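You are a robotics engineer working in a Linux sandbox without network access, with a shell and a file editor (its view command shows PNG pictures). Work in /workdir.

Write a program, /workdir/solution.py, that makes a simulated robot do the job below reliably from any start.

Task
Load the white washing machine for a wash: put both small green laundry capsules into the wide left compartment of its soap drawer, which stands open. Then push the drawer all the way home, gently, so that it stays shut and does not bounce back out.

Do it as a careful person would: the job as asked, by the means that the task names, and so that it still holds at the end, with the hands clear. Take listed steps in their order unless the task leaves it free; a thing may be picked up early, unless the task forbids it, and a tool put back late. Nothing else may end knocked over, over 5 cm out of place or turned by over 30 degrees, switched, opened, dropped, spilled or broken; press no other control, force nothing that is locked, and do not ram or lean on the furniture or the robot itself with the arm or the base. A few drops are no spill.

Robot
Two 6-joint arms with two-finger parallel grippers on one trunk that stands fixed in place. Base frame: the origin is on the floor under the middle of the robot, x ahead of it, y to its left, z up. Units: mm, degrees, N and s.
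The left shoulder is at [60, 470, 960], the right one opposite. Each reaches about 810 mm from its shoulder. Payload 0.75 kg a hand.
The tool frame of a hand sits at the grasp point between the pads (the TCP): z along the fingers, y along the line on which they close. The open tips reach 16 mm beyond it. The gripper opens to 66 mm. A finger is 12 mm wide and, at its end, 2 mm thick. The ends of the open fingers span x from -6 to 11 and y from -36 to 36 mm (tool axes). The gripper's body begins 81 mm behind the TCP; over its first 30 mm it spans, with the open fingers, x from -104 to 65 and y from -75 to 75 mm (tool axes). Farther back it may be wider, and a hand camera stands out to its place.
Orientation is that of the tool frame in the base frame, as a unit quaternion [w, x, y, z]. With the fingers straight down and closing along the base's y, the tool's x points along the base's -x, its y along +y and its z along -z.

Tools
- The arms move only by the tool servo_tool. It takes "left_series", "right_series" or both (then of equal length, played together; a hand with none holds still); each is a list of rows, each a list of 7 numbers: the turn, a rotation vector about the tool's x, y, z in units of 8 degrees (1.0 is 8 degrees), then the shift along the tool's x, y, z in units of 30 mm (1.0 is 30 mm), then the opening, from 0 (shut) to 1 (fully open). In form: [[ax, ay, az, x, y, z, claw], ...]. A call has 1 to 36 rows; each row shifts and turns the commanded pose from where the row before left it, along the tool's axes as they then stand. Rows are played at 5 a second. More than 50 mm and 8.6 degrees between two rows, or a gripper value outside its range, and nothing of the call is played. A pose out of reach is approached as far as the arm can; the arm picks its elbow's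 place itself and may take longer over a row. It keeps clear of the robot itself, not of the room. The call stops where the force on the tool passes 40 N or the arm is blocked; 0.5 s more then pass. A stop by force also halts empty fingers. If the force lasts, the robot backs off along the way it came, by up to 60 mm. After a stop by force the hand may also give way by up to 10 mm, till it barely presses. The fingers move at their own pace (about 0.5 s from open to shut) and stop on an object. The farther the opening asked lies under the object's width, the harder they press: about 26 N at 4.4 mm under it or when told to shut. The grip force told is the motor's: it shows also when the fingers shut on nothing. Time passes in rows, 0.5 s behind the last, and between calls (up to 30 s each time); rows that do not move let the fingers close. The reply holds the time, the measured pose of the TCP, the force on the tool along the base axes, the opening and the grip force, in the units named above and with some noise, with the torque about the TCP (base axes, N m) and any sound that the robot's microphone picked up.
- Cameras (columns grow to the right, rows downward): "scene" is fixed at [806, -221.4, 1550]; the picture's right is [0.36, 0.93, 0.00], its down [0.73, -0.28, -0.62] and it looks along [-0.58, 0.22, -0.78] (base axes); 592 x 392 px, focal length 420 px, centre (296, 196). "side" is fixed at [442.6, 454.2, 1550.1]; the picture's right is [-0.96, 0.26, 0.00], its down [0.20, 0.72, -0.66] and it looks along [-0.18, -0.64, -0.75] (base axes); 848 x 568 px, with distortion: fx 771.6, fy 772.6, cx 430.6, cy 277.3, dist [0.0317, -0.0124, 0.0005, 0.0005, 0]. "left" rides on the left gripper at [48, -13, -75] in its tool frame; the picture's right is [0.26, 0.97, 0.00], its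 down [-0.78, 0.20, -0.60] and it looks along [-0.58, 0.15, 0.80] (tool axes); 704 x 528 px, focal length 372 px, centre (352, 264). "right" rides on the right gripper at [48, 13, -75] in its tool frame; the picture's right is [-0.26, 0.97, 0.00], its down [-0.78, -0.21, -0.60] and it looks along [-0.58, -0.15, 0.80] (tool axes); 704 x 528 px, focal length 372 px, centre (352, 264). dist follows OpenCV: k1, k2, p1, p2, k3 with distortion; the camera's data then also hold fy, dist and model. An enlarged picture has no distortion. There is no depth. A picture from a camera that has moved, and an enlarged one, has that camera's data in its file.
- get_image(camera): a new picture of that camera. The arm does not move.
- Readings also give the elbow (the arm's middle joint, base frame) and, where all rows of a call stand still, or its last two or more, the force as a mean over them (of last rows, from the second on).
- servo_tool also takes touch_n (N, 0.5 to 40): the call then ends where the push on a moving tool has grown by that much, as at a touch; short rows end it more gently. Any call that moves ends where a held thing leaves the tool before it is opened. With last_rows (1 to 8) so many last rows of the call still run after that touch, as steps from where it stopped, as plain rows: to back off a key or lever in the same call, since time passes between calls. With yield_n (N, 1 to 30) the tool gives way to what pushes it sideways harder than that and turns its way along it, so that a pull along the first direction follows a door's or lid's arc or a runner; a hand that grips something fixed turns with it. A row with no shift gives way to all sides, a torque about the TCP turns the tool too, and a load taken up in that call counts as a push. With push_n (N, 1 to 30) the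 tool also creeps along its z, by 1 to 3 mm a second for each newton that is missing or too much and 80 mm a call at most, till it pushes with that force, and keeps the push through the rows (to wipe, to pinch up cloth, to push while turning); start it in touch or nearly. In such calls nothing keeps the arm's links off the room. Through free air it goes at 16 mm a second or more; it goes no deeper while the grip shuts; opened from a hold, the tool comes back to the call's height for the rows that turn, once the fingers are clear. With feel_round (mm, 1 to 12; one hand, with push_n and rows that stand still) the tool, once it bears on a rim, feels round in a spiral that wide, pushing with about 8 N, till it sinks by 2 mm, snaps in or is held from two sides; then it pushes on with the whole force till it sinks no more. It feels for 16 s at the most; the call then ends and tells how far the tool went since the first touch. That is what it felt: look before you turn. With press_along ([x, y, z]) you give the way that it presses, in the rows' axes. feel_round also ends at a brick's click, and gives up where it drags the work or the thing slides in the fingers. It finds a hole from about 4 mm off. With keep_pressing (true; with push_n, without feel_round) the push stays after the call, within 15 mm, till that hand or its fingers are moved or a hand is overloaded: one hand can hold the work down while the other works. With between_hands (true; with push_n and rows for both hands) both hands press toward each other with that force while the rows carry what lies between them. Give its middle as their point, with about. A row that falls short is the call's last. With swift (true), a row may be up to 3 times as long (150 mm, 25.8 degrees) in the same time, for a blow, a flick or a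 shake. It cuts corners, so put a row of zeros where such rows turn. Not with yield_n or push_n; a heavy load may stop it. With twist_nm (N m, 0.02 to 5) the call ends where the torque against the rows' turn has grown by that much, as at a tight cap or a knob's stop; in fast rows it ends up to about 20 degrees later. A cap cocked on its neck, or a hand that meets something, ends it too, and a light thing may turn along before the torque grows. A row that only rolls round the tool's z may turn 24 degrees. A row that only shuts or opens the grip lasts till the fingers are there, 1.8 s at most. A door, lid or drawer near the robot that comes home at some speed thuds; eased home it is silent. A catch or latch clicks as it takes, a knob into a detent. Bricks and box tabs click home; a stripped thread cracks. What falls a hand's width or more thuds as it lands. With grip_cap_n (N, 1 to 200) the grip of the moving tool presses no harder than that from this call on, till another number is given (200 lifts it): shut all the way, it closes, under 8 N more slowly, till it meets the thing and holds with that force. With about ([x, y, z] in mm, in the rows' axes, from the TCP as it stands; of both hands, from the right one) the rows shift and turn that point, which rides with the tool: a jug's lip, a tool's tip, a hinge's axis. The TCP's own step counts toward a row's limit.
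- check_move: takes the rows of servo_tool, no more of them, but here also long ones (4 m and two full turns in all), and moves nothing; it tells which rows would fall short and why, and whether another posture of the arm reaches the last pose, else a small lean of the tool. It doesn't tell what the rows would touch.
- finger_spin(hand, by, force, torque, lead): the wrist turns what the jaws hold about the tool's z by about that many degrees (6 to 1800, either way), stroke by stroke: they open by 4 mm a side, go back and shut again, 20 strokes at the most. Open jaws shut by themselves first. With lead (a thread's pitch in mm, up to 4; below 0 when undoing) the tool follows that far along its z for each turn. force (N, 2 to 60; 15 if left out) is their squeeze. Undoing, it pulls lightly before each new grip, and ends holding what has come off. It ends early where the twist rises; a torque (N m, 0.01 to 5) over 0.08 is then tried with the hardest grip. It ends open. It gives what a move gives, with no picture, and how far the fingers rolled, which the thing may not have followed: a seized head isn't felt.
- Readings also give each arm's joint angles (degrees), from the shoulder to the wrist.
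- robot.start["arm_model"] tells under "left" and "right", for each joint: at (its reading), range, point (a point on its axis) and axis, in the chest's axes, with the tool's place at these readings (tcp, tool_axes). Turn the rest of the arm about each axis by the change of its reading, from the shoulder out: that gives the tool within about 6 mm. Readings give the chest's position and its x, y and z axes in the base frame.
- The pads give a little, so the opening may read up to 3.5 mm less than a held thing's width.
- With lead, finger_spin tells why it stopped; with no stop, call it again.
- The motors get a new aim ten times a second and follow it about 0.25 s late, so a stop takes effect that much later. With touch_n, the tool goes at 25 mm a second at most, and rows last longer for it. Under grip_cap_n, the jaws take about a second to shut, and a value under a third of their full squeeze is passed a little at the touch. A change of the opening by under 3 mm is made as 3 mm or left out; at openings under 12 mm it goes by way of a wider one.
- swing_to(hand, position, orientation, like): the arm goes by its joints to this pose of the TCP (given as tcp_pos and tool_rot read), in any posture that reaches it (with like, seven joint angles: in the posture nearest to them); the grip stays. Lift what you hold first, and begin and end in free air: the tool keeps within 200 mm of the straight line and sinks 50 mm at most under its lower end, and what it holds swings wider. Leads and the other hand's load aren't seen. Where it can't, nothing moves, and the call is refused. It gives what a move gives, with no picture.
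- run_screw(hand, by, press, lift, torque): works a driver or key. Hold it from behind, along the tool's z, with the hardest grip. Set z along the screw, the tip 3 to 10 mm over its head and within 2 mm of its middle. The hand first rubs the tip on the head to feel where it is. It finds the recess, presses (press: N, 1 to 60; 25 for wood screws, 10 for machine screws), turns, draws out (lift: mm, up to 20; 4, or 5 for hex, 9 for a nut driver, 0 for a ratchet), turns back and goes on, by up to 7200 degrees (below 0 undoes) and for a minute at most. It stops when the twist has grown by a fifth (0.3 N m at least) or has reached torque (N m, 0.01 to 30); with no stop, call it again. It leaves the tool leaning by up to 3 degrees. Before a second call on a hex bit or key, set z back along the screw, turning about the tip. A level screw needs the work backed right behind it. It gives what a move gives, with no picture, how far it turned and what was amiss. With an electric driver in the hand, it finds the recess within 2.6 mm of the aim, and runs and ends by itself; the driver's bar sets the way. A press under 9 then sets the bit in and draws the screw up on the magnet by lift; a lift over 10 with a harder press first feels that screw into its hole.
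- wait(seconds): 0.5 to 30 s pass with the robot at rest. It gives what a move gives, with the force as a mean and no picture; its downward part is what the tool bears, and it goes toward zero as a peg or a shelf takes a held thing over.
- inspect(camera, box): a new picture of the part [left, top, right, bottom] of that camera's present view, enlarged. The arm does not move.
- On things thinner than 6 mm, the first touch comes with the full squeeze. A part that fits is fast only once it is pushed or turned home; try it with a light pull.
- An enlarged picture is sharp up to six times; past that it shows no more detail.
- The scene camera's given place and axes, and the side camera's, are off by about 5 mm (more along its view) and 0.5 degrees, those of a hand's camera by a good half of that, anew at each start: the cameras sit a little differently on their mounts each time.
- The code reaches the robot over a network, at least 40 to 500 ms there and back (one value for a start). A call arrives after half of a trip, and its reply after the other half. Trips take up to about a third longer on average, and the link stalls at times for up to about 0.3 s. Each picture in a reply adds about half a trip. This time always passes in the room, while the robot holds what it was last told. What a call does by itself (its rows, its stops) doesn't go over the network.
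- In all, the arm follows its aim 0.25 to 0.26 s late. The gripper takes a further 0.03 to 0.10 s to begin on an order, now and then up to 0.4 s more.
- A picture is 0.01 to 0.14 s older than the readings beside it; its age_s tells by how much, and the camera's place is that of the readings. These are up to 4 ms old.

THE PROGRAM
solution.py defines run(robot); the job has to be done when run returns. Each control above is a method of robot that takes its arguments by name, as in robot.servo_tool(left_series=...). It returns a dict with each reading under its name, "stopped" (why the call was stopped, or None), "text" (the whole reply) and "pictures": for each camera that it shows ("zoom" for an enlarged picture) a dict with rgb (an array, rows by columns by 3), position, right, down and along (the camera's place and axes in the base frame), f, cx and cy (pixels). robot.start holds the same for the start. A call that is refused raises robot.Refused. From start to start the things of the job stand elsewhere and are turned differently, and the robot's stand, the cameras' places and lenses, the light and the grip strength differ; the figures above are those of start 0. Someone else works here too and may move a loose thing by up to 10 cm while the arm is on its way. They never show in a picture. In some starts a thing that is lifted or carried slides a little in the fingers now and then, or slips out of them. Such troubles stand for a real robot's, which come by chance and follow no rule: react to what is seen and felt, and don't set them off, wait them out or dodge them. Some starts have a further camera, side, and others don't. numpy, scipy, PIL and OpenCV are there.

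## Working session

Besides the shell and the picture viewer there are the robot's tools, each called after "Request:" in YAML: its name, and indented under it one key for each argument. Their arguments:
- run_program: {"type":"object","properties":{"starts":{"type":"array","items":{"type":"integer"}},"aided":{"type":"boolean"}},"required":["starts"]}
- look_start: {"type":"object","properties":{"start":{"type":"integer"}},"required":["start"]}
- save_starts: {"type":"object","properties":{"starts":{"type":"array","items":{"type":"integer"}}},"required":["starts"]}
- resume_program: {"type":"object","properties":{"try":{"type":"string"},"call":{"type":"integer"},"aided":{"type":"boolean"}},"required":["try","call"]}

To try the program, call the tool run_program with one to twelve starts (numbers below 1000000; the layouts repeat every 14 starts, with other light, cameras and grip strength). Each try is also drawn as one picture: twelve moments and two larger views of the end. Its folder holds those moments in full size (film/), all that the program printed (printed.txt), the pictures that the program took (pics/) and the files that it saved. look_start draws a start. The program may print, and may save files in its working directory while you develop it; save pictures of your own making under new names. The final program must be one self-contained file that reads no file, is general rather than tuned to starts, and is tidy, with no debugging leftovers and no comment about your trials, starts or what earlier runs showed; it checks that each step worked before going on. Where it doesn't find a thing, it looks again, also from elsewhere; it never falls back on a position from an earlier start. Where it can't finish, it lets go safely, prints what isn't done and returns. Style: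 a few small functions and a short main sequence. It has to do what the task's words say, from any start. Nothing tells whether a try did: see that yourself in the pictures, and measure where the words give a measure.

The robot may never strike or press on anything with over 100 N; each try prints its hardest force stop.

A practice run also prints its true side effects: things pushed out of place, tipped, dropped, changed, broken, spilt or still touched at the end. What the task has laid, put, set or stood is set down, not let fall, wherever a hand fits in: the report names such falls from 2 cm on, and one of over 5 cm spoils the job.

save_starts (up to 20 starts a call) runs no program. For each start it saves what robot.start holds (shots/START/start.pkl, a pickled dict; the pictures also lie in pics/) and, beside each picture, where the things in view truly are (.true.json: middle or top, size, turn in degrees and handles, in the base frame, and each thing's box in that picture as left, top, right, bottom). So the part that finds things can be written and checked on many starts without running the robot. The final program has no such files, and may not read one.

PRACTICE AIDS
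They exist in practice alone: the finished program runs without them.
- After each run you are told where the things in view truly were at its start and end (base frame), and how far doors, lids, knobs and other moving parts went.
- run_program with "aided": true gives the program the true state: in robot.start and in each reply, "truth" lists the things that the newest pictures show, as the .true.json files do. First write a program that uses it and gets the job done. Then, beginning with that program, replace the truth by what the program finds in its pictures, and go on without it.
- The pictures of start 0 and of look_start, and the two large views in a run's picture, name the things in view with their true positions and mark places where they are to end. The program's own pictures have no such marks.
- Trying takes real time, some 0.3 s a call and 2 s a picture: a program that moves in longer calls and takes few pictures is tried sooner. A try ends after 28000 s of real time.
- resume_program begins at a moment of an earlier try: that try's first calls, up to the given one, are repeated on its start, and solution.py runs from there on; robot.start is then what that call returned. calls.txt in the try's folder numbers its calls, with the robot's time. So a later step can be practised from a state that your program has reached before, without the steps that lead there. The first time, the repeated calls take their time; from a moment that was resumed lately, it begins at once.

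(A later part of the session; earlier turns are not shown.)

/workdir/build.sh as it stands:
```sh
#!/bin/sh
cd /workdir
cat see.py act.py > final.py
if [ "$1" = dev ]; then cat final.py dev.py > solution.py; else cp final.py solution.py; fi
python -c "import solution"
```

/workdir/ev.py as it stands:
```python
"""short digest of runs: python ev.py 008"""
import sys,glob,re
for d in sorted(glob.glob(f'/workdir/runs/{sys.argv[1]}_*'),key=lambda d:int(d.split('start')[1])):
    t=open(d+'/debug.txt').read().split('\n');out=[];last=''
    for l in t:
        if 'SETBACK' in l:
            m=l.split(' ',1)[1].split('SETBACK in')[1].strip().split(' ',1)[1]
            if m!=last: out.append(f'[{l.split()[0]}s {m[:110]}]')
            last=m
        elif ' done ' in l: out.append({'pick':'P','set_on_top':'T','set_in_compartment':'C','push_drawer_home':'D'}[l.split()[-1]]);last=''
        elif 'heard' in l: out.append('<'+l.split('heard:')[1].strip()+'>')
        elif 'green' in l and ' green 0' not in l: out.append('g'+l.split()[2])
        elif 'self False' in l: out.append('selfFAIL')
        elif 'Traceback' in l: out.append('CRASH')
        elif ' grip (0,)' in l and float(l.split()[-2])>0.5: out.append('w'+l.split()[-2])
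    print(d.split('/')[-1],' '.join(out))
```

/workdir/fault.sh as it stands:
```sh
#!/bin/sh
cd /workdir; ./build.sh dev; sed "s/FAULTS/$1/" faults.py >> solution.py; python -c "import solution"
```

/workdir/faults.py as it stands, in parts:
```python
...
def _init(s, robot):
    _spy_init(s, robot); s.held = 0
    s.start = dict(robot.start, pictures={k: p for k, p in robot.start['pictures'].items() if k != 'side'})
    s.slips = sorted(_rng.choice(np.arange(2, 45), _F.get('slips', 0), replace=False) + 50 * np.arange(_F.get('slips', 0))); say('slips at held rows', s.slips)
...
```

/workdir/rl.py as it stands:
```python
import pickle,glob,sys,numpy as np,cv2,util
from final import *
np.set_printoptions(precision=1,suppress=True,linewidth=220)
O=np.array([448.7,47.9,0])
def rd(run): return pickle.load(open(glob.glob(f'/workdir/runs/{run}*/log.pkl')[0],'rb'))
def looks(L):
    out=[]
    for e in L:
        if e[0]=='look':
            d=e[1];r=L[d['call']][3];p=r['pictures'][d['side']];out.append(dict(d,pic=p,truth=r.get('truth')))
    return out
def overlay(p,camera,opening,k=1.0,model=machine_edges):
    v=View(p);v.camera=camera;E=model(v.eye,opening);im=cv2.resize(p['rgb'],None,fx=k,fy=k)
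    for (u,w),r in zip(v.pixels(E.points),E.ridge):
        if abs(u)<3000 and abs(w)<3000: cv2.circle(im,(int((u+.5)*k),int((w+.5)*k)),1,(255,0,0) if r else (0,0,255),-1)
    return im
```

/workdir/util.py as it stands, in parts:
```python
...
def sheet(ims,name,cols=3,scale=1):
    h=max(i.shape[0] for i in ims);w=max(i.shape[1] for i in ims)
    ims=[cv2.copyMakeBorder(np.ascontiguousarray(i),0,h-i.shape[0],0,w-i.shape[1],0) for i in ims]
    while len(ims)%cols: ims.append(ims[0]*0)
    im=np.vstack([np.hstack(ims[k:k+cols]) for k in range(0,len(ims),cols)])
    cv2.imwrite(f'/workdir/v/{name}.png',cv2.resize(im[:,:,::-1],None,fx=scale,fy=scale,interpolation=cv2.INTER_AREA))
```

Request:
run_program:
  starts: [44,51,57,61]
  aided: true

```text
start 44: the program ran to its end; ended at 0 s after 0 calls; force stops 0; side effects: none; picture: runs/013_start44/film.png
truly, at the start (base frame, mm): laundry capsule middle [675.0, -134.0, 859.0], turned -11.0 degrees; washing machine soap drawer inside top [370.0, -51.0, 741.0], turned -90.0 degrees; laundry capsule middle [546.0, -303.0, 859.0], turned -86.0 degrees; washing machine soap drawer middle [347.0, -94.0, 770.0], slid to 180.0 (shut 0.0, open 200.0); powder scale tare button middle [524.0, 175.0, 869.0], slid to -0.0 (shut 0.0, open 2.0); tumble dryer start button middle [424.0, 95.0, 760.0], slid to -0.0 (shut 0.0, open 2.0); tumble dryer power button middle [424.0, 200.0, 760.0], slid to -0.0 (shut 0.0, open 2.0); powder scale middle [610.0, 230.0, 859.0], turned -90.0 degrees; washing machine program dial middle [436.0, -275.0, 776.0], turned to 0.0 degrees (shut 0.0, open 315.0); open detergent bottle middle [670.0, -400.0, 935.0], turned -90.0 degrees; tumble dryer program dial middle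 [416.0, 355.0, 776.0], turned to 0.0 degrees (shut 0.0, open 315.0); washing machine power button middle [444.0, -430.0, 760.0], slid to -0.0 (shut 0.0, open 2.0); monday lid middle [371.0, -629.0, 857.0], turned to -0.0 degrees (shut 0.0, open 100.0); tuesday lid middle [371.0, -660.0, 857.0], turned to -0.0 degrees (shut 0.0, open 100.0); washing machine start button middle [444.0, -535.0, 760.0], slid to -0.0 (shut 0.0, open 2.0); wednesday lid middle [371.0, -691.0, 857.0], turned to -0.0 degrees (shut 0.0, open 100.0)
truly, at the end (base frame, mm): laundry capsule middle [675.0, -134.0, 859.0], turned -11.0 degrees; washing machine soap drawer inside top [370.0, -51.0, 741.0], turned -90.0 degrees; laundry capsule middle [546.0, -303.0, 859.0], turned -86.0 degrees; washing machine soap drawer middle [347.0, -94.0, 770.0], slid to 180.0 (shut 0.0, open 200.0); powder scale tare button middle [524.0, 175.0, 869.0], slid to -0.0 (shut 0.0, open 2.0); tumble dryer start button middle [424.0, 95.0, 760.0], slid to -0.0 (shut 0.0, open 2.0); tumble dryer power button middle [424.0, 200.0, 760.0], slid to -0.0 (shut 0.0, open 2.0); powder scale middle [610.0, 230.0, 859.0], turned -90.0 degrees; washing machine program dial middle [436.0, -275.0, 776.0], turned to 0.0 degrees (shut 0.0, open 315.0); open detergent bottle middle [670.0, -400.0, 935.0], turned -90.0 degrees; tumble dryer program dial middle [416.0, 355.0, 776.0], turned to 0.0 degrees (shut 0.0, open 315.0); washing machine power button middle [444.0, -430.0, 760.0], slid to -0.0 (shut 0.0, open 2.0); monday lid middle [371.0, -629.0, 857.0], turned to -0.0 degrees (shut 0.0, open 100.0); tuesday lid middle [371.0, -660.0, 857.0], turned to -0.0 degrees (shut 0.0, open 100.0); washing machine start button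 middle [444.0, -535.0, 760.0], slid to -0.0 (shut 0.0, open 2.0); wednesday lid middle [371.0, -691.0, 857.0], turned to -0.0 degrees (shut 0.0, open 100.0)
truly, parts that move: washing machine soap drawer slides from 0 (shut) to 200 (open) mm: 180 at the start, 180 to 180 on the way, 180 at the end; powder scale tare button slides from 0 (shut) to 2 (open) mm: -0 at the start, -0 to -0 on the way, -0 at the end; tumble dryer start button slides from 0 (shut) to 2 (open) mm: -0 at the start, -0 to -0 on the way, -0 at the end; tumble dryer power button slides from 0 (shut) to 2 (open) mm: -0 at the start, -0 to -0 on the way, -0 at the end; washing machine program dial turns from 0 (shut) to 315 (open) degrees: 0 at the start, 0 to 0 on the way, 0 at the end; tumble dryer program dial turns from 0 (shut) to 315 (open) degrees: 0 at the start, 0 to 0 on the way, 0 at the end; washing machine power button slides from 0 (shut) to 2 (open) mm: -0 at the start, -0 to -0 on the way, -0 at the end; monday lid turns from 0 (shut) to 100 (open) degrees: -0 at the start, -0 to -0 on the way, -0 at the end
Traceback (most recent call last):
  File "solution.py", line 909, in run
    try: _run(Spy(robot))
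         ~~~~^^^^^^^^^^^^
  File "solution.py", line 847, in run
    job.find_washer()
    ~~~~~~~~~~~~~~~^^
  File "solution.py", line 744, in find_washer
    arm.park()
    ~~~~~~~~^^
  File "solution.py", line 515, in park
    self.move(self.frame @ aim((300, 380 * self.sign, 1050), -20 * self.sign))
    ~~~~~~~~~^^^^^^^^^^^^^^^^^^^^^^^^^^^^^^^^^^^^^^^^^^^^^^^^^^^^^^^^^^^^^^^^^
  File "solution.py", line 879, in g
    try: r = f(*a, **k)
             ~^^^^^^^^^
  File "solution.py", line 495, in move
    stopped = self.play([inv(before) @ after for before, after in zip(commands, commands[1:])])
  File "solution.py", line 477, in play
    reply = self.robot.servo_tool(**{f"{self.side}_series": rows[first:first + 36]}, **options)
  File "solution.py", line 926, in call
    key = [k for k in kw if k.endswith('series')][0]; rows = kw[key]; w = getattr(s, 'last', s.start)[key.split('_')[0] + '_grip_width']
                                                                          ~~~~~~~~~~~~~~~~~~~~~~~~~~~^^^^^^^^^^^^^^^^^^^^^^^^^^^^^^^^^^^
TypeError: 'function' object is not subscriptable

start 51: the program ran to its end; ended at 0 s after 0 calls; force stops 0; side effects: none; picture: runs/013_start51/film.png
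truly, at the start (base frame, mm): laundry capsule middle [704.0, 248.0, 859.0], turned 133.0 degrees; washing machine soap drawer inside top [370.0, 249.0, 741.0], turned -90.0 degrees; laundry capsule middle [664.0, 68.0, 859.0], turned -110.0 degrees; washing machine soap drawer middle [347.0, 205.0, 770.0], slid to 180.0 (shut 0.0, open 200.0); washing machine program dial middle [436.0, 25.0, 776.0], turned to 0.0 degrees (shut 0.0, open 315.0); washing machine power button middle [444.0, -130.0, 760.0], slid to -0.0 (shut 0.0, open 2.0); powder scale tare button middle [524.0, 475.0, 869.0], slid to -0.0 (shut 0.0, open 2.0); tumble dryer start button middle [424.0, 395.0, 760.0], slid to -0.0 (shut 0.0, open 2.0); monday lid middle [371.0, -329.0, 857.0], turned to -0.0 degrees (shut 0.0, open 100.0); open detergent bottle middle [670.0, -100.0, 935.0], turned -90.0 degrees; tuesday lid middle [371.0, -360.0, 857.0], turned to -0.0 degrees (shut 0.0, open 100.0); tumble dryer power button middle [424.0, 500.0, 760.0], slid to -0.0 (shut 0.0, open 2.0); wednesday lid middle [371.0, -391.0, 857.0], turned to -0.0 degrees (shut 0.0, open 100.0)
truly, at the end (base frame, mm): laundry capsule middle [704.0, 248.0, 859.0], turned 133.0 degrees; washing machine soap drawer inside top [370.0, 249.0, 741.0], turned -90.0 degrees; laundry capsule middle [664.0, 68.0, 859.0], turned -110.0 degrees; washing machine soap drawer middle [347.0, 205.0, 770.0], slid to 180.0 (shut 0.0, open 200.0); washing machine program dial middle [436.0, 25.0, 776.0], turned to 0.0 degrees (shut 0.0, open 315.0); washing machine power button middle [444.0, -130.0, 760.0], slid to -0.0 (shut 0.0, open 2.0); powder scale tare button middle [524.0, 475.0, 869.0], slid to -0.0 (shut 0.0, open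 2.0); tumble dryer start button middle [424.0, 395.0, 760.0], slid to -0.0 (shut 0.0, open 2.0); monday lid middle [371.0, -329.0, 857.0], turned to -0.0 degrees (shut 0.0, open 100.0); open detergent bottle middle [670.0, -100.0, 935.0], turned -90.0 degrees; tuesday lid middle [371.0, -360.0, 857.0], turned to -0.0 degrees (shut 0.0, open 100.0); tumble dryer power button middle [424.0, 500.0, 760.0], slid to -0.0 (shut 0.0, open 2.0); wednesday lid middle [371.0, -391.0, 857.0], turned to -0.0 degrees (shut 0.0, open 100.0)
truly, parts that move: washing machine soap drawer slides from 0 (shut) to 200 (open) mm: 180 at the start, 180 to 180 on the way, 180 at the end; washing machine program dial turns from 0 (shut) to 315 (open) degrees: 0 at the start, 0 to 0 on the way, 0 at the end; washing machine power button slides from 0 (shut) to 2 (open) mm: -0 at the start, -0 to -0 on the way, -0 at the end; powder scale tare button slides from 0 (shut) to 2 (open) mm: -0 at the start, -0 to -0 on the way, -0 at the end; tumble dryer start button slides from 0 (shut) to 2 (open) mm: -0 at the start, -0 to -0 on the way, -0 at the end; monday lid turns from 0 (shut) to 100 (open) degrees: -0 at the start, -0 to -0 on the way, -0 at the end; tuesday lid turns from 0 (shut) to 100 (open) degrees: -0 at the start, -0 to -0 on the way, -0 at the end; tumble dryer power button slides from 0 (shut) to 2 (open) mm: -0 at the start, -0 to -0 on the way, -0 at the end
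Traceback (most recent call last):
  File "solution.py", line 909, in run
    try: _run(Spy(robot))
         ~~~~^^^^^^^^^^^^
  File "solution.py", line 847, in run
    job.find_washer()
    ~~~~~~~~~~~~~~~^^
  File "solution.py", line 744, in find_washer
    arm.park()
    ~~~~~~~~^^
  File "solution.py", line 515, in park
    self.move(self.frame @ aim((300, 380 * self.sign, 1050), -20 * self.sign))
    ~~~~~~~~~^^^^^^^^^^^^^^^^^^^^^^^^^^^^^^^^^^^^^^^^^^^^^^^^^^^^^^^^^^^^^^^^^
  File "solution.py", line 879, in g
    try: r = f(*a, **k)
             ~^^^^^^^^^
  File "solution.py", line 495, in move
    stopped = self.play([inv(before) @ after for before, after in zip(commands, commands[1:])])
  File "solution.py", line 477, in play
    reply = self.robot.servo_tool(**{f"{self.side}_series": rows[first:first + 36]}, **options)
  File "solution.py", line 926, in call
    key = [k for k in kw if k.endswith('series')][0]; rows = kw[key]; w = getattr(s, 'last', s.start)[key.split('_')[0] + '_grip_width']
                                                                          ~~~~~~~~~~~~~~~~~~~~~~~~~~~^^^^^^^^^^^^^^^^^^^^^^^^^^^^^^^^^^^
TypeError: 'function' object is not subscriptable

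start 57: the program ran to its end; ended at 0 s after 0 calls; force stops 0; side effects: none; picture: runs/013_start57/film.png
truly, at the start (base frame, mm): laundry capsule middle [618.0, -63.0, 859.0], turned -19.0 degrees; washing machine soap drawer inside top [420.0, 99.0, 741.0], turned -90.0 degrees; laundry capsule middle [570.0, -185.0, 859.0], turned 60.0 degrees; washing machine soap drawer middle [397.0, 55.0, 770.0], slid to 180.0 (shut 0.0, open 200.0); washing machine program dial middle [486.0, -125.0, 776.0], turned to 0.0 degrees (shut 0.0, open 315.0); washing machine power button middle [494.0, -280.0, 760.0], slid to -0.0 (shut 0.0, open 2.0); monday lid middle [421.0, -479.0, 857.0], turned to -0.0 degrees (shut 0.0, open 100.0); tumble dryer start button middle [474.0, 245.0, 760.0], slid to -0.0 (shut 0.0, open 2.0); tuesday lid middle [421.0, -510.0, 857.0], turned to -0.0 degrees (shut 0.0, open 100.0); open detergent bottle middle [720.0, -250.0, 935.0], turned -90.0 degrees; powder scale tare button middle [574.0, 325.0, 869.0], slid to -0.0 (shut 0.0, open 2.0); wednesday lid middle [421.0, -541.0, 857.0], turned to -0.0 degrees (shut 0.0, open 100.0)
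truly, at the end (base frame, mm): laundry capsule middle [618.0, -63.0, 859.0], turned -19.0 degrees; washing machine soap drawer inside top [420.0, 99.0, 741.0], turned -90.0 degrees; laundry capsule middle [570.0, -185.0, 859.0], turned 60.0 degrees; washing machine soap drawer middle [397.0, 55.0, 770.0], slid to 180.0 (shut 0.0, open 200.0); washing machine program dial middle [486.0, -125.0, 776.0], turned to 0.0 degrees (shut 0.0, open 315.0); washing machine power button middle [494.0, -280.0, 760.0], slid to -0.0 (shut 0.0, open 2.0); monday lid middle [421.0, -479.0, 857.0], turned to -0.0 degrees (shut 0.0, open 100.0); tumble dryer start button middle [474.0, 245.0, 760.0], slid to -0.0 (shut 0.0, open 2.0); tuesday lid middle [421.0, -510.0, 857.0], turned to -0.0 degrees (shut 0.0, open 100.0); open detergent bottle middle [720.0, -250.0, 935.0], turned -90.0 degrees; powder scale tare button middle [574.0, 325.0, 869.0], slid to -0.0 (shut 0.0, open 2.0); wednesday lid middle [421.0, -541.0, 857.0], turned to -0.0 degrees (shut 0.0, open 100.0)
truly, parts that move: washing machine soap drawer slides from 0 (shut) to 200 (open) mm: 180 at the start, 180 to 180 on the way, 180 at the end; washing machine program dial turns from 0 (shut) to 315 (open) degrees: 0 at the start, 0 to 0 on the way, 0 at the end; washing machine power button slides from 0 (shut) to 2 (open) mm: -0 at the start, -0 to -0 on the way, -0 at the end; monday lid turns from 0 (shut) to 100 (open) degrees: -0 at the start, -0 to -0 on the way, -0 at the end; tumble dryer start button slides from 0 (shut) to 2 (open) mm: -0 at the start, -0 to -0 on the way, -0 at the end; tuesday lid turns from 0 (shut) to 100 (open) degrees: -0 at the start, -0 to -0 on the way, -0 at the end; powder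 scale tare button slides from 0 (shut) to 2 (open) mm: -0 at the start, -0 to -0 on the way, -0 at the end; wednesday lid turns from 0 (shut) to 100 (open) degrees: -0 at the start, -0 to -0 on the way, -0 at the end
Traceback (most recent call last):
  File "solution.py", line 909, in run
    try: _run(Spy(robot))
         ~~~~^^^^^^^^^^^^
  File "solution.py", line 847, in run
    job.find_washer()
    ~~~~~~~~~~~~~~~^^
  File "solution.py", line 744, in find_washer
    arm.park()
    ~~~~~~~~^^
  File "solution.py", line 515, in park
    self.move(self.frame @ aim((300, 380 * self.sign, 1050), -20 * self.sign))
    ~~~~~~~~~^^^^^^^^^^^^^^^^^^^^^^^^^^^^^^^^^^^^^^^^^^^^^^^^^^^^^^^^^^^^^^^^^
  File "solution.py", line 879, in g
    try: r = f(*a, **k)
             ~^^^^^^^^^
  File "solution.py", line 495, in move
    stopped = self.play([inv(before) @ after for before, after in zip(commands, commands[1:])])
  File "solution.py", line 477, in play
    reply = self.robot.servo_tool(**{f"{self.side}_series": rows[first:first + 36]}, **options)
  File "solution.py", line 926, in call
    key = [k for k in kw if k.endswith('series')][0]; rows = kw[key]; w = getattr(s, 'last', s.start)[key.split('_')[0] + '_grip_width']
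                                                                          ~~~~~~~~~~~~~~~~~~~~~~~~~~~^^^^^^^^^^^^^^^^^^^^^^^^^^^^^^^^^^^
TypeError: 'function' object is not subscriptable

start 61: the program ran to its end; ended at 0 s after 0 calls; force stops 0; side effects: none; picture: runs/013_start61/film.png
truly, at the start (base frame, mm): laundry capsule middle [603.0, 121.0, 859.0], turned -175.0 degrees; washing machine soap drawer inside top [370.0, 149.0, 741.0], turned -90.0 degrees; laundry capsule middle [555.0, -99.0, 859.0], turned 17.0 degrees; washing machine soap drawer middle [347.0, 105.0, 770.0], slid to 180.0 (shut 0.0, open 200.0); washing machine program dial middle [436.0, -75.0, 776.0], turned to 0.0 degrees (shut 0.0, open 315.0); washing machine power button middle [444.0, -230.0, 760.0], slid to -0.0 (shut 0.0, open 2.0); powder scale tare button middle [524.0, 375.0, 869.0], slid to -0.0 (shut 0.0, open 2.0); tumble dryer start button middle [424.0, 295.0, 760.0], slid to -0.0 (shut 0.0, open 2.0); monday lid middle [371.0, -429.0, 857.0], turned to -0.0 degrees (shut 0.0, open 100.0); washing machine start button middle [444.0, -335.0, 760.0], slid to -0.0 (shut 0.0, open 2.0); open detergent bottle middle [670.0, -200.0, 935.0], turned -90.0 degrees; tumble dryer power button middle [424.0, 400.0, 760.0], slid to -0.0 (shut 0.0, open 2.0); measuring jug middle [672.0, -10.0, 922.0], turned -90.0 degrees; tuesday lid middle [371.0, -460.0, 857.0], turned to -0.0 degrees (shut 0.0, open 100.0); powder scale middle [610.0, 430.0, 859.0], turned -90.0 degrees; wednesday lid middle [371.0, -491.0, 857.0], turned to -0.0 degrees (shut 0.0, open 100.0)
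truly, at the end (base frame, mm): laundry capsule middle [603.0, 121.0, 859.0], turned -175.0 degrees; washing machine soap drawer inside top [370.0, 149.0, 741.0], turned -90.0 degrees; laundry capsule middle [555.0, -99.0, 859.0], turned 17.0 degrees; washing machine soap drawer middle [347.0, 105.0, 770.0], slid to 180.0 (shut 0.0, open 200.0); washing machine program dial middle [436.0, -75.0, 776.0], turned to 0.0 degrees (shut 0.0, open 315.0); washing machine power button middle [444.0, -230.0, 760.0], slid to -0.0 (shut 0.0, open 2.0); powder scale tare button middle [524.0, 375.0, 869.0], slid to -0.0 (shut 0.0, open 2.0); tumble dryer start button middle [424.0, 295.0, 760.0], slid to -0.0 (shut 0.0, open 2.0); monday lid middle [371.0, -429.0, 857.0], turned to -0.0 degrees (shut 0.0, open 100.0); washing machine start button middle [444.0, -335.0, 760.0], slid to -0.0 (shut 0.0, open 2.0); open detergent bottle middle [670.0, -200.0, 935.0], turned -90.0 degrees; tumble dryer power button middle [424.0, 400.0, 760.0], slid to -0.0 (shut 0.0, open 2.0); measuring jug middle [672.0, -10.0, 922.0], turned -90.0 degrees; tuesday lid middle [371.0, -460.0, 857.0], turned to -0.0 degrees (shut 0.0, open 100.0); powder scale middle [610.0, 430.0, 859.0], turned -90.0 degrees; wednesday lid middle [371.0, -491.0, 857.0], turned to -0.0 degrees (shut 0.0, open 100.0)
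truly, parts that move: washing machine soap drawer slides from 0 (shut) to 200 (open) mm: 180 at the start, 180 to 180 on the way, 180 at the end; washing machine program dial turns from 0 (shut) to 315 (open) degrees: 0 at the start, 0 to 0 on the way, 0 at the end; washing machine power button slides from 0 (shut) to 2 (open) mm: -0 at the start, -0 to -0 on the way, -0 at the end; powder scale tare button slides from 0 (shut) to 2 (open) mm: -0 at the start, -0 to -0 on the way, -0 at the end; tumble dryer start button slides from 0 (shut) to 2 (open) mm: -0 at the start, -0 to -0 on the way, -0 at the end; monday lid turns from 0 (shut) to 100 (open) degrees: -0 at the start, -0 to -0 on the way, -0 at the end; washing machine start button slides from 0 (shut) to 2 (open) mm: -0 at the start, -0 to -0 on the way, -0 at the end; tumble dryer power button slides from 0 (shut) to 2 (open) mm: -0 at the start, -0 to -0 on the way, -0 at the end
Traceback (most recent call last):
  File "solution.py", line 909, in run
    try: _run(Spy(robot))
         ~~~~^^^^^^^^^^^^
  File "solution.py", line 847, in run
    job.find_washer()
    ~~~~~~~~~~~~~~~^^
  File "solution.py", line 744, in find_washer
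    arm.park()
    ~~~~~~~~^^
  File "solution.py", line 515, in park
    self.move(self.frame @ aim((300, 380 * self.sign, 1050), -20 * self.sign))
    ~~~~~~~~~^^^^^^^^^^^^^^^^^^^^^^^^^^^^^^^^^^^^^^^^^^^^^^^^^^^^^^^^^^^^^^^^^
  File "solution.py", line 879, in g
    try: r = f(*a, **k)
             ~^^^^^^^^^
  File "solution.py", line 495, in move
    stopped = self.play([inv(before) @ after for before, after in zip(commands, commands[1:])])
  File "solution.py", line 477, in play
    reply = self.robot.servo_tool(**{f"{self.side}_series": rows[first:first + 36]}, **options)
  File "solution.py", line 926, in call
    key = [k for k in kw if k.endswith('series')][0]; rows = kw[key]; w = getattr(s, 'last', s.start)[key.split('_')[0] + '_grip_width']
                                                                          ~~~~~~~~~~~~~~~~~~~~~~~~~~~^^^^^^^^^^^^^^^^^^^^^^^^^^^^^^^^^^^
TypeError: 'function' object is not subscriptable
```

```bash
cd /workdir && python ev.py 013; grep -h ' machine ' runs/013*/debug.txt
```

```text
013_start44 CRASH
013_start51 CRASH
013_start57 CRASH
013_start61 CRASH
```

```bash
cd /workdir && sed -i "s/_spy_init(s, robot); s.held = 0/_spy_init(s, robot); s.held = 0; s.last = robot.start/" faults.py && ./fault.sh "slips=2, moved=1, blind=1"
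```

```text
(no output)
```

Request:
run_program:
  starts: [44,51,57]
  aided: true

```text
start 44: the program ran to its end; ended at 240 s after 109 calls; force stops 0; side effects: none; picture: runs/014_start44/film.png
truly, at the start (base frame, mm): laundry capsule middle [675.0, -134.0, 859.0], turned -11.0 degrees; washing machine soap drawer inside top [370.0, -51.0, 741.0], turned -90.0 degrees; laundry capsule middle [546.0, -303.0, 859.0], turned -86.0 degrees; washing machine soap drawer middle [347.0, -94.0, 770.0], slid to 180.0 (shut 0.0, open 200.0); powder scale tare button middle [524.0, 175.0, 869.0], slid to -0.0 (shut 0.0, open 2.0); tumble dryer start button middle [424.0, 95.0, 760.0], slid to -0.0 (shut 0.0, open 2.0); tumble dryer power button middle [424.0, 200.0, 760.0], slid to -0.0 (shut 0.0, open 2.0); powder scale middle [610.0, 230.0, 859.0], turned -90.0 degrees; washing machine program dial middle [436.0, -275.0, 776.0], turned to 0.0 degrees (shut 0.0, open 315.0); open detergent bottle middle [670.0, -400.0, 935.0], turned -90.0 degrees; tumble dryer program dial middle [416.0, 355.0, 776.0], turned to 0.0 degrees (shut 0.0, open 315.0); washing machine power button middle [444.0, -430.0, 760.0], slid to -0.0 (shut 0.0, open 2.0); monday lid middle [371.0, -629.0, 857.0], turned to -0.0 degrees (shut 0.0, open 100.0); tuesday lid middle [371.0, -660.0, 857.0], turned to -0.0 degrees (shut 0.0, open 100.0); washing machine start button middle [444.0, -535.0, 760.0], slid to -0.0 (shut 0.0, open 2.0); wednesday lid middle [371.0, -691.0, 857.0], turned to -0.0 degrees (shut 0.0, open 100.0)
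truly, at the end (base frame, mm): laundry capsule middle [518.0, -52.0, 750.0], turned 93.0 degrees; laundry capsule middle [575.0, -46.0, 750.0], turned -1.0 degrees; washing machine soap drawer middle [527.0, -94.0, 770.0], slid to -0.0 (shut 0.0, open 200.0); washing machine program dial middle [436.0, -275.0, 776.0], turned to 0.0 degrees (shut 0.0, open 315.0); washing machine power button middle [444.0, -430.0, 760.0], slid to -0.0 (shut 0.0, open 2.0); monday lid middle [371.0, -629.0, 857.0], turned to -0.0 degrees (shut 0.0, open 100.0); powder scale tare button middle [524.0, 175.0, 869.0], slid to -0.0 (shut 0.0, open 2.0); tuesday lid middle [371.0, -660.0, 857.0], turned to -0.0 degrees (shut 0.0, open 100.0); washing powder tub middle [610.0, 510.0, 905.0], turned -90.0 degrees; washing machine start button middle [444.0, -535.0, 760.0], slid to -0.0 (shut 0.0, open 2.0); wednesday lid middle [371.0, -691.0, 857.0], turned to -0.0 degrees (shut 0.0, open 100.0); powder scale middle [610.0, 230.0, 859.0], turned -90.0 degrees; open detergent bottle middle [670.0, -400.0, 935.0], turned -90.0 degrees; thursday lid middle [371.0, -722.0, 857.0], turned to -0.0 degrees (shut 0.0, open 100.0); calcium tablet middle [476.0, -680.0, 842.0], turned -90.0 degrees; tumble dryer start button middle [424.0, 95.0, 760.0], slid to -0.0 (shut 0.0, open 2.0)
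truly, parts that move: washing machine soap drawer slides from 0 (shut) to 200 (open) mm: 180 at the start, -0 to 180 on the way, -0 at the end; powder scale tare button slides from 0 (shut) to 2 (open) mm: -0 at the start, -0 to -0 on the way, -0 at the end; tumble dryer start button slides from 0 (shut) to 2 (open) mm: -0 at the start, -0 to -0 on the way, -0 at the end; tumble dryer power button slides from 0 (shut) to 2 (open) mm: -0 at the start, -0 to -0 on the way, -0 at the end; washing machine program dial turns from 0 (shut) to 315 (open) degrees: 0 at the start, 0 to 0 on the way, 0 at the end; tumble dryer program dial turns from 0 (shut) to 315 (open) degrees: 0 at the start, 0 to 0 on the way, 0 at the end; washing machine power button slides from 0 (shut) to 2 (open) mm: -0 at the start, -0 to -0 on the way, -0 at the end; monday lid turns from 0 (shut) to 100 (open) degrees: -0 at the start, -0 to -0 on the way, -0 at the end
Trying again: the right arm was stopped (injected slip).
Trying again: the right arm was stopped (injected slip).
Done: both capsules are in the wide compartment and the drawer is shut.

start 51: the program ran to its end; ended at 423 s after 225 calls; force stops 0; side effects: none; picture: runs/014_start51/film.png
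truly, at the start (base frame, mm): laundry capsule middle [704.0, 248.0, 859.0], turned 133.0 degrees; washing machine soap drawer inside top [370.0, 249.0, 741.0], turned -90.0 degrees; laundry capsule middle [664.0, 68.0, 859.0], turned -110.0 degrees; washing machine soap drawer middle [347.0, 205.0, 770.0], slid to 180.0 (shut 0.0, open 200.0); washing machine program dial middle [436.0, 25.0, 776.0], turned to 0.0 degrees (shut 0.0, open 315.0); washing machine power button middle [444.0, -130.0, 760.0], slid to -0.0 (shut 0.0, open 2.0); powder scale tare button middle [524.0, 475.0, 869.0], slid to -0.0 (shut 0.0, open 2.0); tumble dryer start button middle [424.0, 395.0, 760.0], slid to -0.0 (shut 0.0, open 2.0); monday lid middle [371.0, -329.0, 857.0], turned to -0.0 degrees (shut 0.0, open 100.0); open detergent bottle middle [670.0, -100.0, 935.0], turned -90.0 degrees; tuesday lid middle [371.0, -360.0, 857.0], turned to -0.0 degrees (shut 0.0, open 100.0); tumble dryer power button middle [424.0, 500.0, 760.0], slid to -0.0 (shut 0.0, open 2.0); wednesday lid middle [371.0, -391.0, 857.0], turned to -0.0 degrees (shut 0.0, open 100.0)
truly, at the end (base frame, mm): laundry capsule middle [388.0, 257.0, 750.0], turned 93.0 degrees; laundry capsule middle [524.0, 228.0, 859.0], turned -123.0 degrees; washing machine soap drawer middle [347.0, 205.0, 770.0], slid to 180.0 (shut 0.0, open 200.0); wednesday lid middle [371.0, -391.0, 857.0], turned to -0.0 degrees (shut 0.0, open 100.0); tuesday lid middle [371.0, -360.0, 857.0], turned to -0.0 degrees (shut 0.0, open 100.0); thursday lid middle [371.0, -422.0, 857.0], turned to -0.0 degrees (shut 0.0, open 100.0); monday lid middle [371.0, -329.0, 857.0], turned to -0.0 degrees (shut 0.0, open 100.0); friday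 lid middle [371.0, -453.0, 857.0], turned to -0.0 degrees (shut 0.0, open 100.0); pill organiser middle [375.0, -422.0, 845.0], turned -90.0 degrees; saturday lid middle [371.0, -484.0, 857.0], turned to -0.0 degrees (shut 0.0, open 100.0); sunday lid middle [371.0, -515.0, 857.0], turned to -0.0 degrees (shut 0.0, open 100.0); calcium tablet middle [465.0, -409.0, 842.0], turned -90.0 degrees; calcium tablet middle [476.0, -380.0, 842.0], turned -90.0 degrees; pill dish middle [485.0, -400.0, 842.0], turned -90.0 degrees; vitamin tablet middle [493.0, -420.0, 842.0], turned -90.0 degrees; vitamin tablet middle [505.0, -392.0, 842.0], turned -90.0 degrees
truly, parts that move: washing machine soap drawer slides from 0 (shut) to 200 (open) mm: 180 at the start, 180 to 180 on the way, 180 at the end; washing machine program dial turns from 0 (shut) to 315 (open) degrees: 0 at the start, 0 to 0 on the way, 0 at the end; washing machine power button slides from 0 (shut) to 2 (open) mm: -0 at the start, -0 to -0 on the way, -0 at the end; powder scale tare button slides from 0 (shut) to 2 (open) mm: -0 at the start, -0 to -0 on the way, -0 at the end; tumble dryer start button slides from 0 (shut) to 2 (open) mm: -0 at the start, -0 to -0 on the way, -0 at the end; monday lid turns from 0 (shut) to 100 (open) degrees: -0 at the start, -0 to -0 on the way, -0 at the end; tuesday lid turns from 0 (shut) to 100 (open) degrees: -0 at the start, -0 to -0 on the way, -0 at the end; tumble dryer power button slides from 0 (shut) to 2 (open) mm: -0 at the start, -0 to -0 on the way, -0 at the end
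Trying again: a capsule was no longer where it had been seen.
Trying again: the left arm was stopped (injected slip).
Trying again: the left arm was stopped (injected slip).
Trying again: a capsule was no longer where it had been seen.
Trying again: a capsule was no longer where it had been seen.
Trying again: a capsule was no longer where it had been seen.
Trying again: a capsule was no longer where it had been seen.
Trying again: a capsule was no longer where it had been seen.
Trying again: a capsule was no longer where it had been seen.
Trying again: a capsule was no longer where it had been seen.
Trying again: a capsule was no longer where it had been seen.
Trying again: a capsule was no longer where it had been seen.
Trying again: a capsule was no longer where it had been seen.
Not done: 1 of the capsules still to load, the drawer still to shut (the attempts at loading ran out).

start 57: the program ran to its end; ended at 807 s after 359 calls; force stops 0; side effects: none; picture: runs/014_start57/film.png
truly, at the start (base frame, mm): laundry capsule middle [618.0, -63.0, 859.0], turned -19.0 degrees; washing machine soap drawer inside top [420.0, 99.0, 741.0], turned -90.0 degrees; laundry capsule middle [570.0, -185.0, 859.0], turned 60.0 degrees; washing machine soap drawer middle [397.0, 55.0, 770.0], slid to 180.0 (shut 0.0, open 200.0); washing machine program dial middle [486.0, -125.0, 776.0], turned to 0.0 degrees (shut 0.0, open 315.0); washing machine power button middle [494.0, -280.0, 760.0], slid to -0.0 (shut 0.0, open 2.0); monday lid middle [421.0, -479.0, 857.0], turned to -0.0 degrees (shut 0.0, open 100.0); tumble dryer start button middle [474.0, 245.0, 760.0], slid to -0.0 (shut 0.0, open 2.0); tuesday lid middle [421.0, -510.0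, 857.0], turned to -0.0 degrees (shut 0.0, open 100.0); open detergent bottle middle [720.0, -250.0, 935.0], turned -90.0 degrees; powder scale tare button middle [574.0, 325.0, 869.0], slid to -0.0 (shut 0.0, open 2.0); wednesday lid middle [421.0, -541.0, 857.0], turned to -0.0 degrees (shut 0.0, open 100.0)
truly, at the end (base frame, mm): laundry capsule middle [618.0, -63.0, 859.0], turned -19.0 degrees; washing machine soap drawer inside top [420.0, 99.0, 741.0], turned -90.0 degrees; laundry capsule middle [441.0, 105.0, 750.0], turned -88.0 degrees; washing machine soap drawer middle [397.0, 55.0, 770.0], slid to 180.0 (shut 0.0, open 200.0); monday lid middle [421.0, -479.0, 857.0], turned to -0.0 degrees (shut 0.0, open 100.0); tuesday lid middle [421.0, -510.0, 857.0], turned to -0.0 degrees (shut 0.0, open 100.0); wednesday lid middle [421.0, -541.0, 857.0], turned to -0.0 degrees (shut 0.0, open 100.0); thursday lid middle [421.0, -572.0, 857.0], turned to -0.0 degrees (shut 0.0, open 100.0); pill organiser middle [425.0, -572.0, 845.0], turned -90.0 degrees; friday lid middle [421.0, -603.0, 857.0], turned to -0.0 degrees (shut 0.0, open 100.0); powder scale tare button middle [574.0, 325.0, 869.0], slid to -0.0 (shut 0.0, open 2.0); saturday lid middle [421.0, -634.0, 857.0], turned to -0.0 degrees (shut 0.0, open 100.0); calcium tablet middle [526.0, -530.0, 842.0], turned -90.0 degrees; calcium tablet middle [515.0, -559.0, 842.0], turned -90.0 degrees; washing machine start button middle [494.0, -385.0, 760.0], slid to -0.0 (shut 0.0, open 2.0); pill dish middle [535.0, -550.0, 842.0], turned -90.0 degrees
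truly, parts that move: washing machine soap drawer slides from 0 (shut) to 200 (open) mm: 180 at the start, 180 to 180 on the way, 180 at the end; washing machine program dial turns from 0 (shut) to 315 (open) degrees: 0 at the start, 0 to 0 on the way, 0 at the end; washing machine power button slides from 0 (shut) to 2 (open) mm: -0 at the start, -0 to -0 on the way, -0 at the end; monday lid turns from 0 (shut) to 100 (open) degrees: -0 at the start, -0 to -0 on the way, -0 at the end; tumble dryer start button slides from 0 (shut) to 2 (open) mm: -0 at the start, -0 to -0 on the way, -0 at the end; tuesday lid turns from 0 (shut) to 100 (open) degrees: -0 at the start, -0 to -0 on the way, -0 at the end; powder scale tare button slides from 0 (shut) to 2 (open) mm: -0 at the start, -0 to -0 on the way, -0 at the end; wednesday lid turns from 0 (shut) to 100 (open) degrees: -0 at the start, -0 to -0 on the way, -0 at the end
Trying again: a capsule was no longer where it had been seen.
Trying again: the left arm was stopped (injected slip).
Trying again: the left arm was stopped (injected slip).
Trying again: a capsule was no longer where it had been seen.
Trying again: a capsule was no longer where it had been seen.
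Trying again: a capsule was no longer where it had been seen.
Trying again: a capsule was no longer where it had been seen.
Trying again: a capsule was no longer where it had been seen.
Trying again: a capsule was no longer where it had been seen.
Trying again: a capsule was no longer where it had been seen.
Trying again: a capsule was no longer where it had been seen.
Trying again: a capsule was no longer where it had been seen.
Not done: 1 of the capsules still to load, the drawer still to shut (the attempts at loading ran out).
```

```bash
cd /workdir && python ev.py 014; grep -h ' machine ' runs/014*/debug.txt
```

```text
014_start44 selfFAIL [59.9s move [-14.5 -20.9   0. ]] w34.0 P [82.9s slip at [546.9, -277.0, 910.3]] [82.9s the right arm was stopped (injected slip)] selfFAIL w36.8 P [134.2s slip at [384.2, -47.1, 830.2]] [134.2s the right arm was stopped (injected slip)] g1120 selfFAIL w31.1 P C g2152 <click> D
014_start51 [56.0s move [-5.9 20.8  0. ]] [61.8s a capsule was no longer where it had been seen] w30.6 P [100.9s slip at [697.6, 262.0, 911.8]] [100.9s the left arm was stopped (injected slip)] w33.6 P C g1184 w44.7 P [192.2s slip at [530.8, 226.6, 911.8]] [192.2s the left arm was stopped (injected slip)] g1184 [215.7s a capsule was no longer where it had been seen] g1180 g1176 g1180 g1192 g1180 g1176 g1176 g1180 g1164
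014_start57 selfFAIL [85.6s move [-32.4 -45.7   0. ]] [93.8s a capsule was no longer where it had been seen] selfFAIL w30.8 P T w34.3 P [210.3s slip at [558.3, 36.8, 870.8]] [210.3s the left arm was stopped (injected slip)] T w36.5 P [258.8s slip at [555.7, 37.8, 902.8]] [258.8s the left arm was stopped (injected slip)] selfFAIL w30.8 P C g1224 selfFAIL [362.5s a capsule was no longer where it had been seen] g1220 selfFAIL g1232 selfFAIL g1232 selfFAIL g1212 selfFAIL g1216 selfFAIL g1196 selfFAIL g1216 selfFAIL g1204 selfFAIL
  38.2 machine (array([434.5, -59.2,   0. ]), np.float64(-5.1), 179)
  36.5 machine (array([427.3, 285.1,   0. ]), np.float64(2.9), 183)
  38.8 machine (array([496.3, 122.3,   0. ]), np.float64(1.3), 183)
```

```bash
cd /workdir; awk '$1>196 && $1<217' runs/014_start51/debug.txt | cut -c1-170; echo; awk '$1>345 && $1<363' runs/014_start57/debug.txt | cut -c1-170; cat > t20.py <<'E'
from rl import *
ims=[]
for run,t in (('014_start51',215.7),('014_start57',362.5)):
    s,L=rd(run);K=looks(L);tt=[]
    for k in K:
        tt.append([e[3]['time_s'] for e in L[:k['call']] if e[0]=='call' and 'time_s' in e[3]][-1])
    n=max(j for j in range(len(K)) if tt[j]<=t+.05)
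    for k in K[n-1:n+1]: ims.append(overlay(k['pic'],k['camera'],180))
util.sheet(ims,'a',2,.8)
E
python t20.py
```

```text
 198.7 #95 l to [ -95.   28. 1005.] err [-3.3  1.3  6.2] [-0.4 -1.1  0.3] F [13. -7.  1.] w 65.7 q [ 33.  -4. 104.   2.  76. -53.]
 198.7   self True [ -1.3  -0.3   0.2  -2.7   2.5  -2.  -20.1  17.5 180.7] shift [-0.6  0.2  0.2] support 192
 198.7   green 1184 [-61.4   9.1 753. ]
 202.5 #97 l to [ -70.   30. 1020.] err [-5.   0.7  7.2] [-0.8 -1.3 -0.3] F [12. -6.  4.] w 65.7 q [ 25. -15. 116.  15.  52. -27.]
 202.5   self True [ -1.6  -0.3   0.   -2.8   2.4  -2.1 -20.9  17.6 180.7] shift [0.5 1.4 0.4] support 119
 205.3 #99 l to [ -70.   30. 1020.] err [-5.2  1.2  8.9] [-1.  -1.4 -0.1] F [11. -6.  3.] w 65.7 q [ 25. -26. 136.  33.  19. -35.]
 205.3   self True [ -1.3  -0.2  -0.2  -2.8   2.5  -2.  -20.9  17.8 180.7] shift [-0.2 -1.2  0.9] support 45
 208.7 #101 l to [ -70.   30. 1020.] err [-3.4  1.5  6.2] [-0.2 -1.2  0.2] F [-8.  7. -6.] w 65.7 q [ 36. -14. 116.  -9.  52.  29.]
 208.7   self True [ -1.2  -0.   -0.1  -2.8   2.4  -2.1 -20.9  18.  180.6] shift [-0.1 -0.5 -1.5] support 101
 208.7   caps [ 78.2 -21.1 855.1] 58 0.91;
 208.7   caps [ 76.  -24.7 857.1] 57 0.76;
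 208.7   caps [ 77.8 -21.8 855.6] 57 0.89;
 208.7   caps [ 76.9 -65.8 857. ] 61 0.74;
 208.7   obstacles [[360.0, -148.0], [235.0, -378.0]]
 208.7   plan l [ 78.2 -21.1 855.1] 16.2 head -96.0 tilt 30.0 stretch 494.2
 208.7   plan l [ 76.9 -65.8 857. ] 15.1 head -100.3 tilt 18.0 stretch 527.4
 208.7   plan r [ 78.2 -21.1 855.1] inf
 208.7   plan r [ 76.9 -65.8 857. ] inf
 208.7   plan l [ 76.9 -65.8 857. ] 15.1 head -100.3 tilt 18.0 stretch 527.4
 215.7 #104 l to [ 82. -38. 954.] err [-0.5 -1.1 -1.2] [-0.   0.4  0. ] F [-20.   8.  -5.] w 65.7 q [ 21.  33.  63.  21.  78. -78.]
 215.7   caps [ 74.4 -24.3 859.5] 57 0.51;
 215.7 SETBACK in pick a capsule was no longer where it had been seen

 346.0 #156 r to [ -70. -230. 1020.] err [-3.7  0.5 -1.9] [0.2 0.1 0.4] F [13. 12.  3.] w 65.8 q [ 40.  11.  87.   8.  58. -12.]
 346.0   self True [  2.8   1.   -0.5  -3.5  -0.4   1.1  10.6  11.9 179.4] shift [-0.2  0.4  0. ] support 150
 350.6 #158 r to [ -70. -230. 1020.] err [-4.6 -0.5 -0.5] [-0.   0.2 -0.7] F [ -6. -14.  -2.] w 65.8 q [ 57.  10.  97. -50.  55.  83.]
 350.6   self False [  2.8   1.   -0.5  -3.5  -0.4   1.1  10.6  11.9 179.4] shift [0. 0. 0.] support 16
 353.9 #160 r to [ -70. -230. 1020.] err [-3.3 -0.7  0.6] [-0.3  0.4  0.1] F [-11. -11.  -6.] w 65.8 q [ 47.  13.  83. -11.  64.  36.]
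 353.9   self True [  2.8   0.9  -0.6  -3.6  -0.4   1.1  10.8  11.8 179.5] shift [ 0.4 -0.2  0.5] support 87
 353.9   caps [ 124.  -159.5  853.1] 162 0.78;
 353.9   caps [ 122.6 -158.9  854.1] 162 0.86;
 353.9   caps [ 124.3 -159.9  854.4] 162 0.84;
 353.9   caps [ 119.4 -192.8  857.1] 162 0.73;
 353.9   obstacles [[305.0, -193.0], [225.0, -353.0]]
 353.9   plan r [ 122.6 -158.9  854.1] 20.2 head 76.2 tilt 50.0 stretch 584.6
 353.9   plan r [ 119.4 -192.8  857.1] 9.7 head 74.0 tilt 42.0 stretch 578.2
 353.9   plan r [ 119.4 -192.8  857.1] 9.7 head 74.0 tilt 42.0 stretch 578.2
 362.5 #163 r to [ 102. -255.  935.] err [-1.5 -1.9 -5.4] [-0.   1.3  0. ] F [-21.  -6.  -1.] w 65.8 q [ 19.  41.  61.  44.  59. -70.]
 362.5   caps [ 120.9 -158.5  852.4] 162 0.91;
 362.5 SETBACK in pick a capsule was no longer where it had been seen
```

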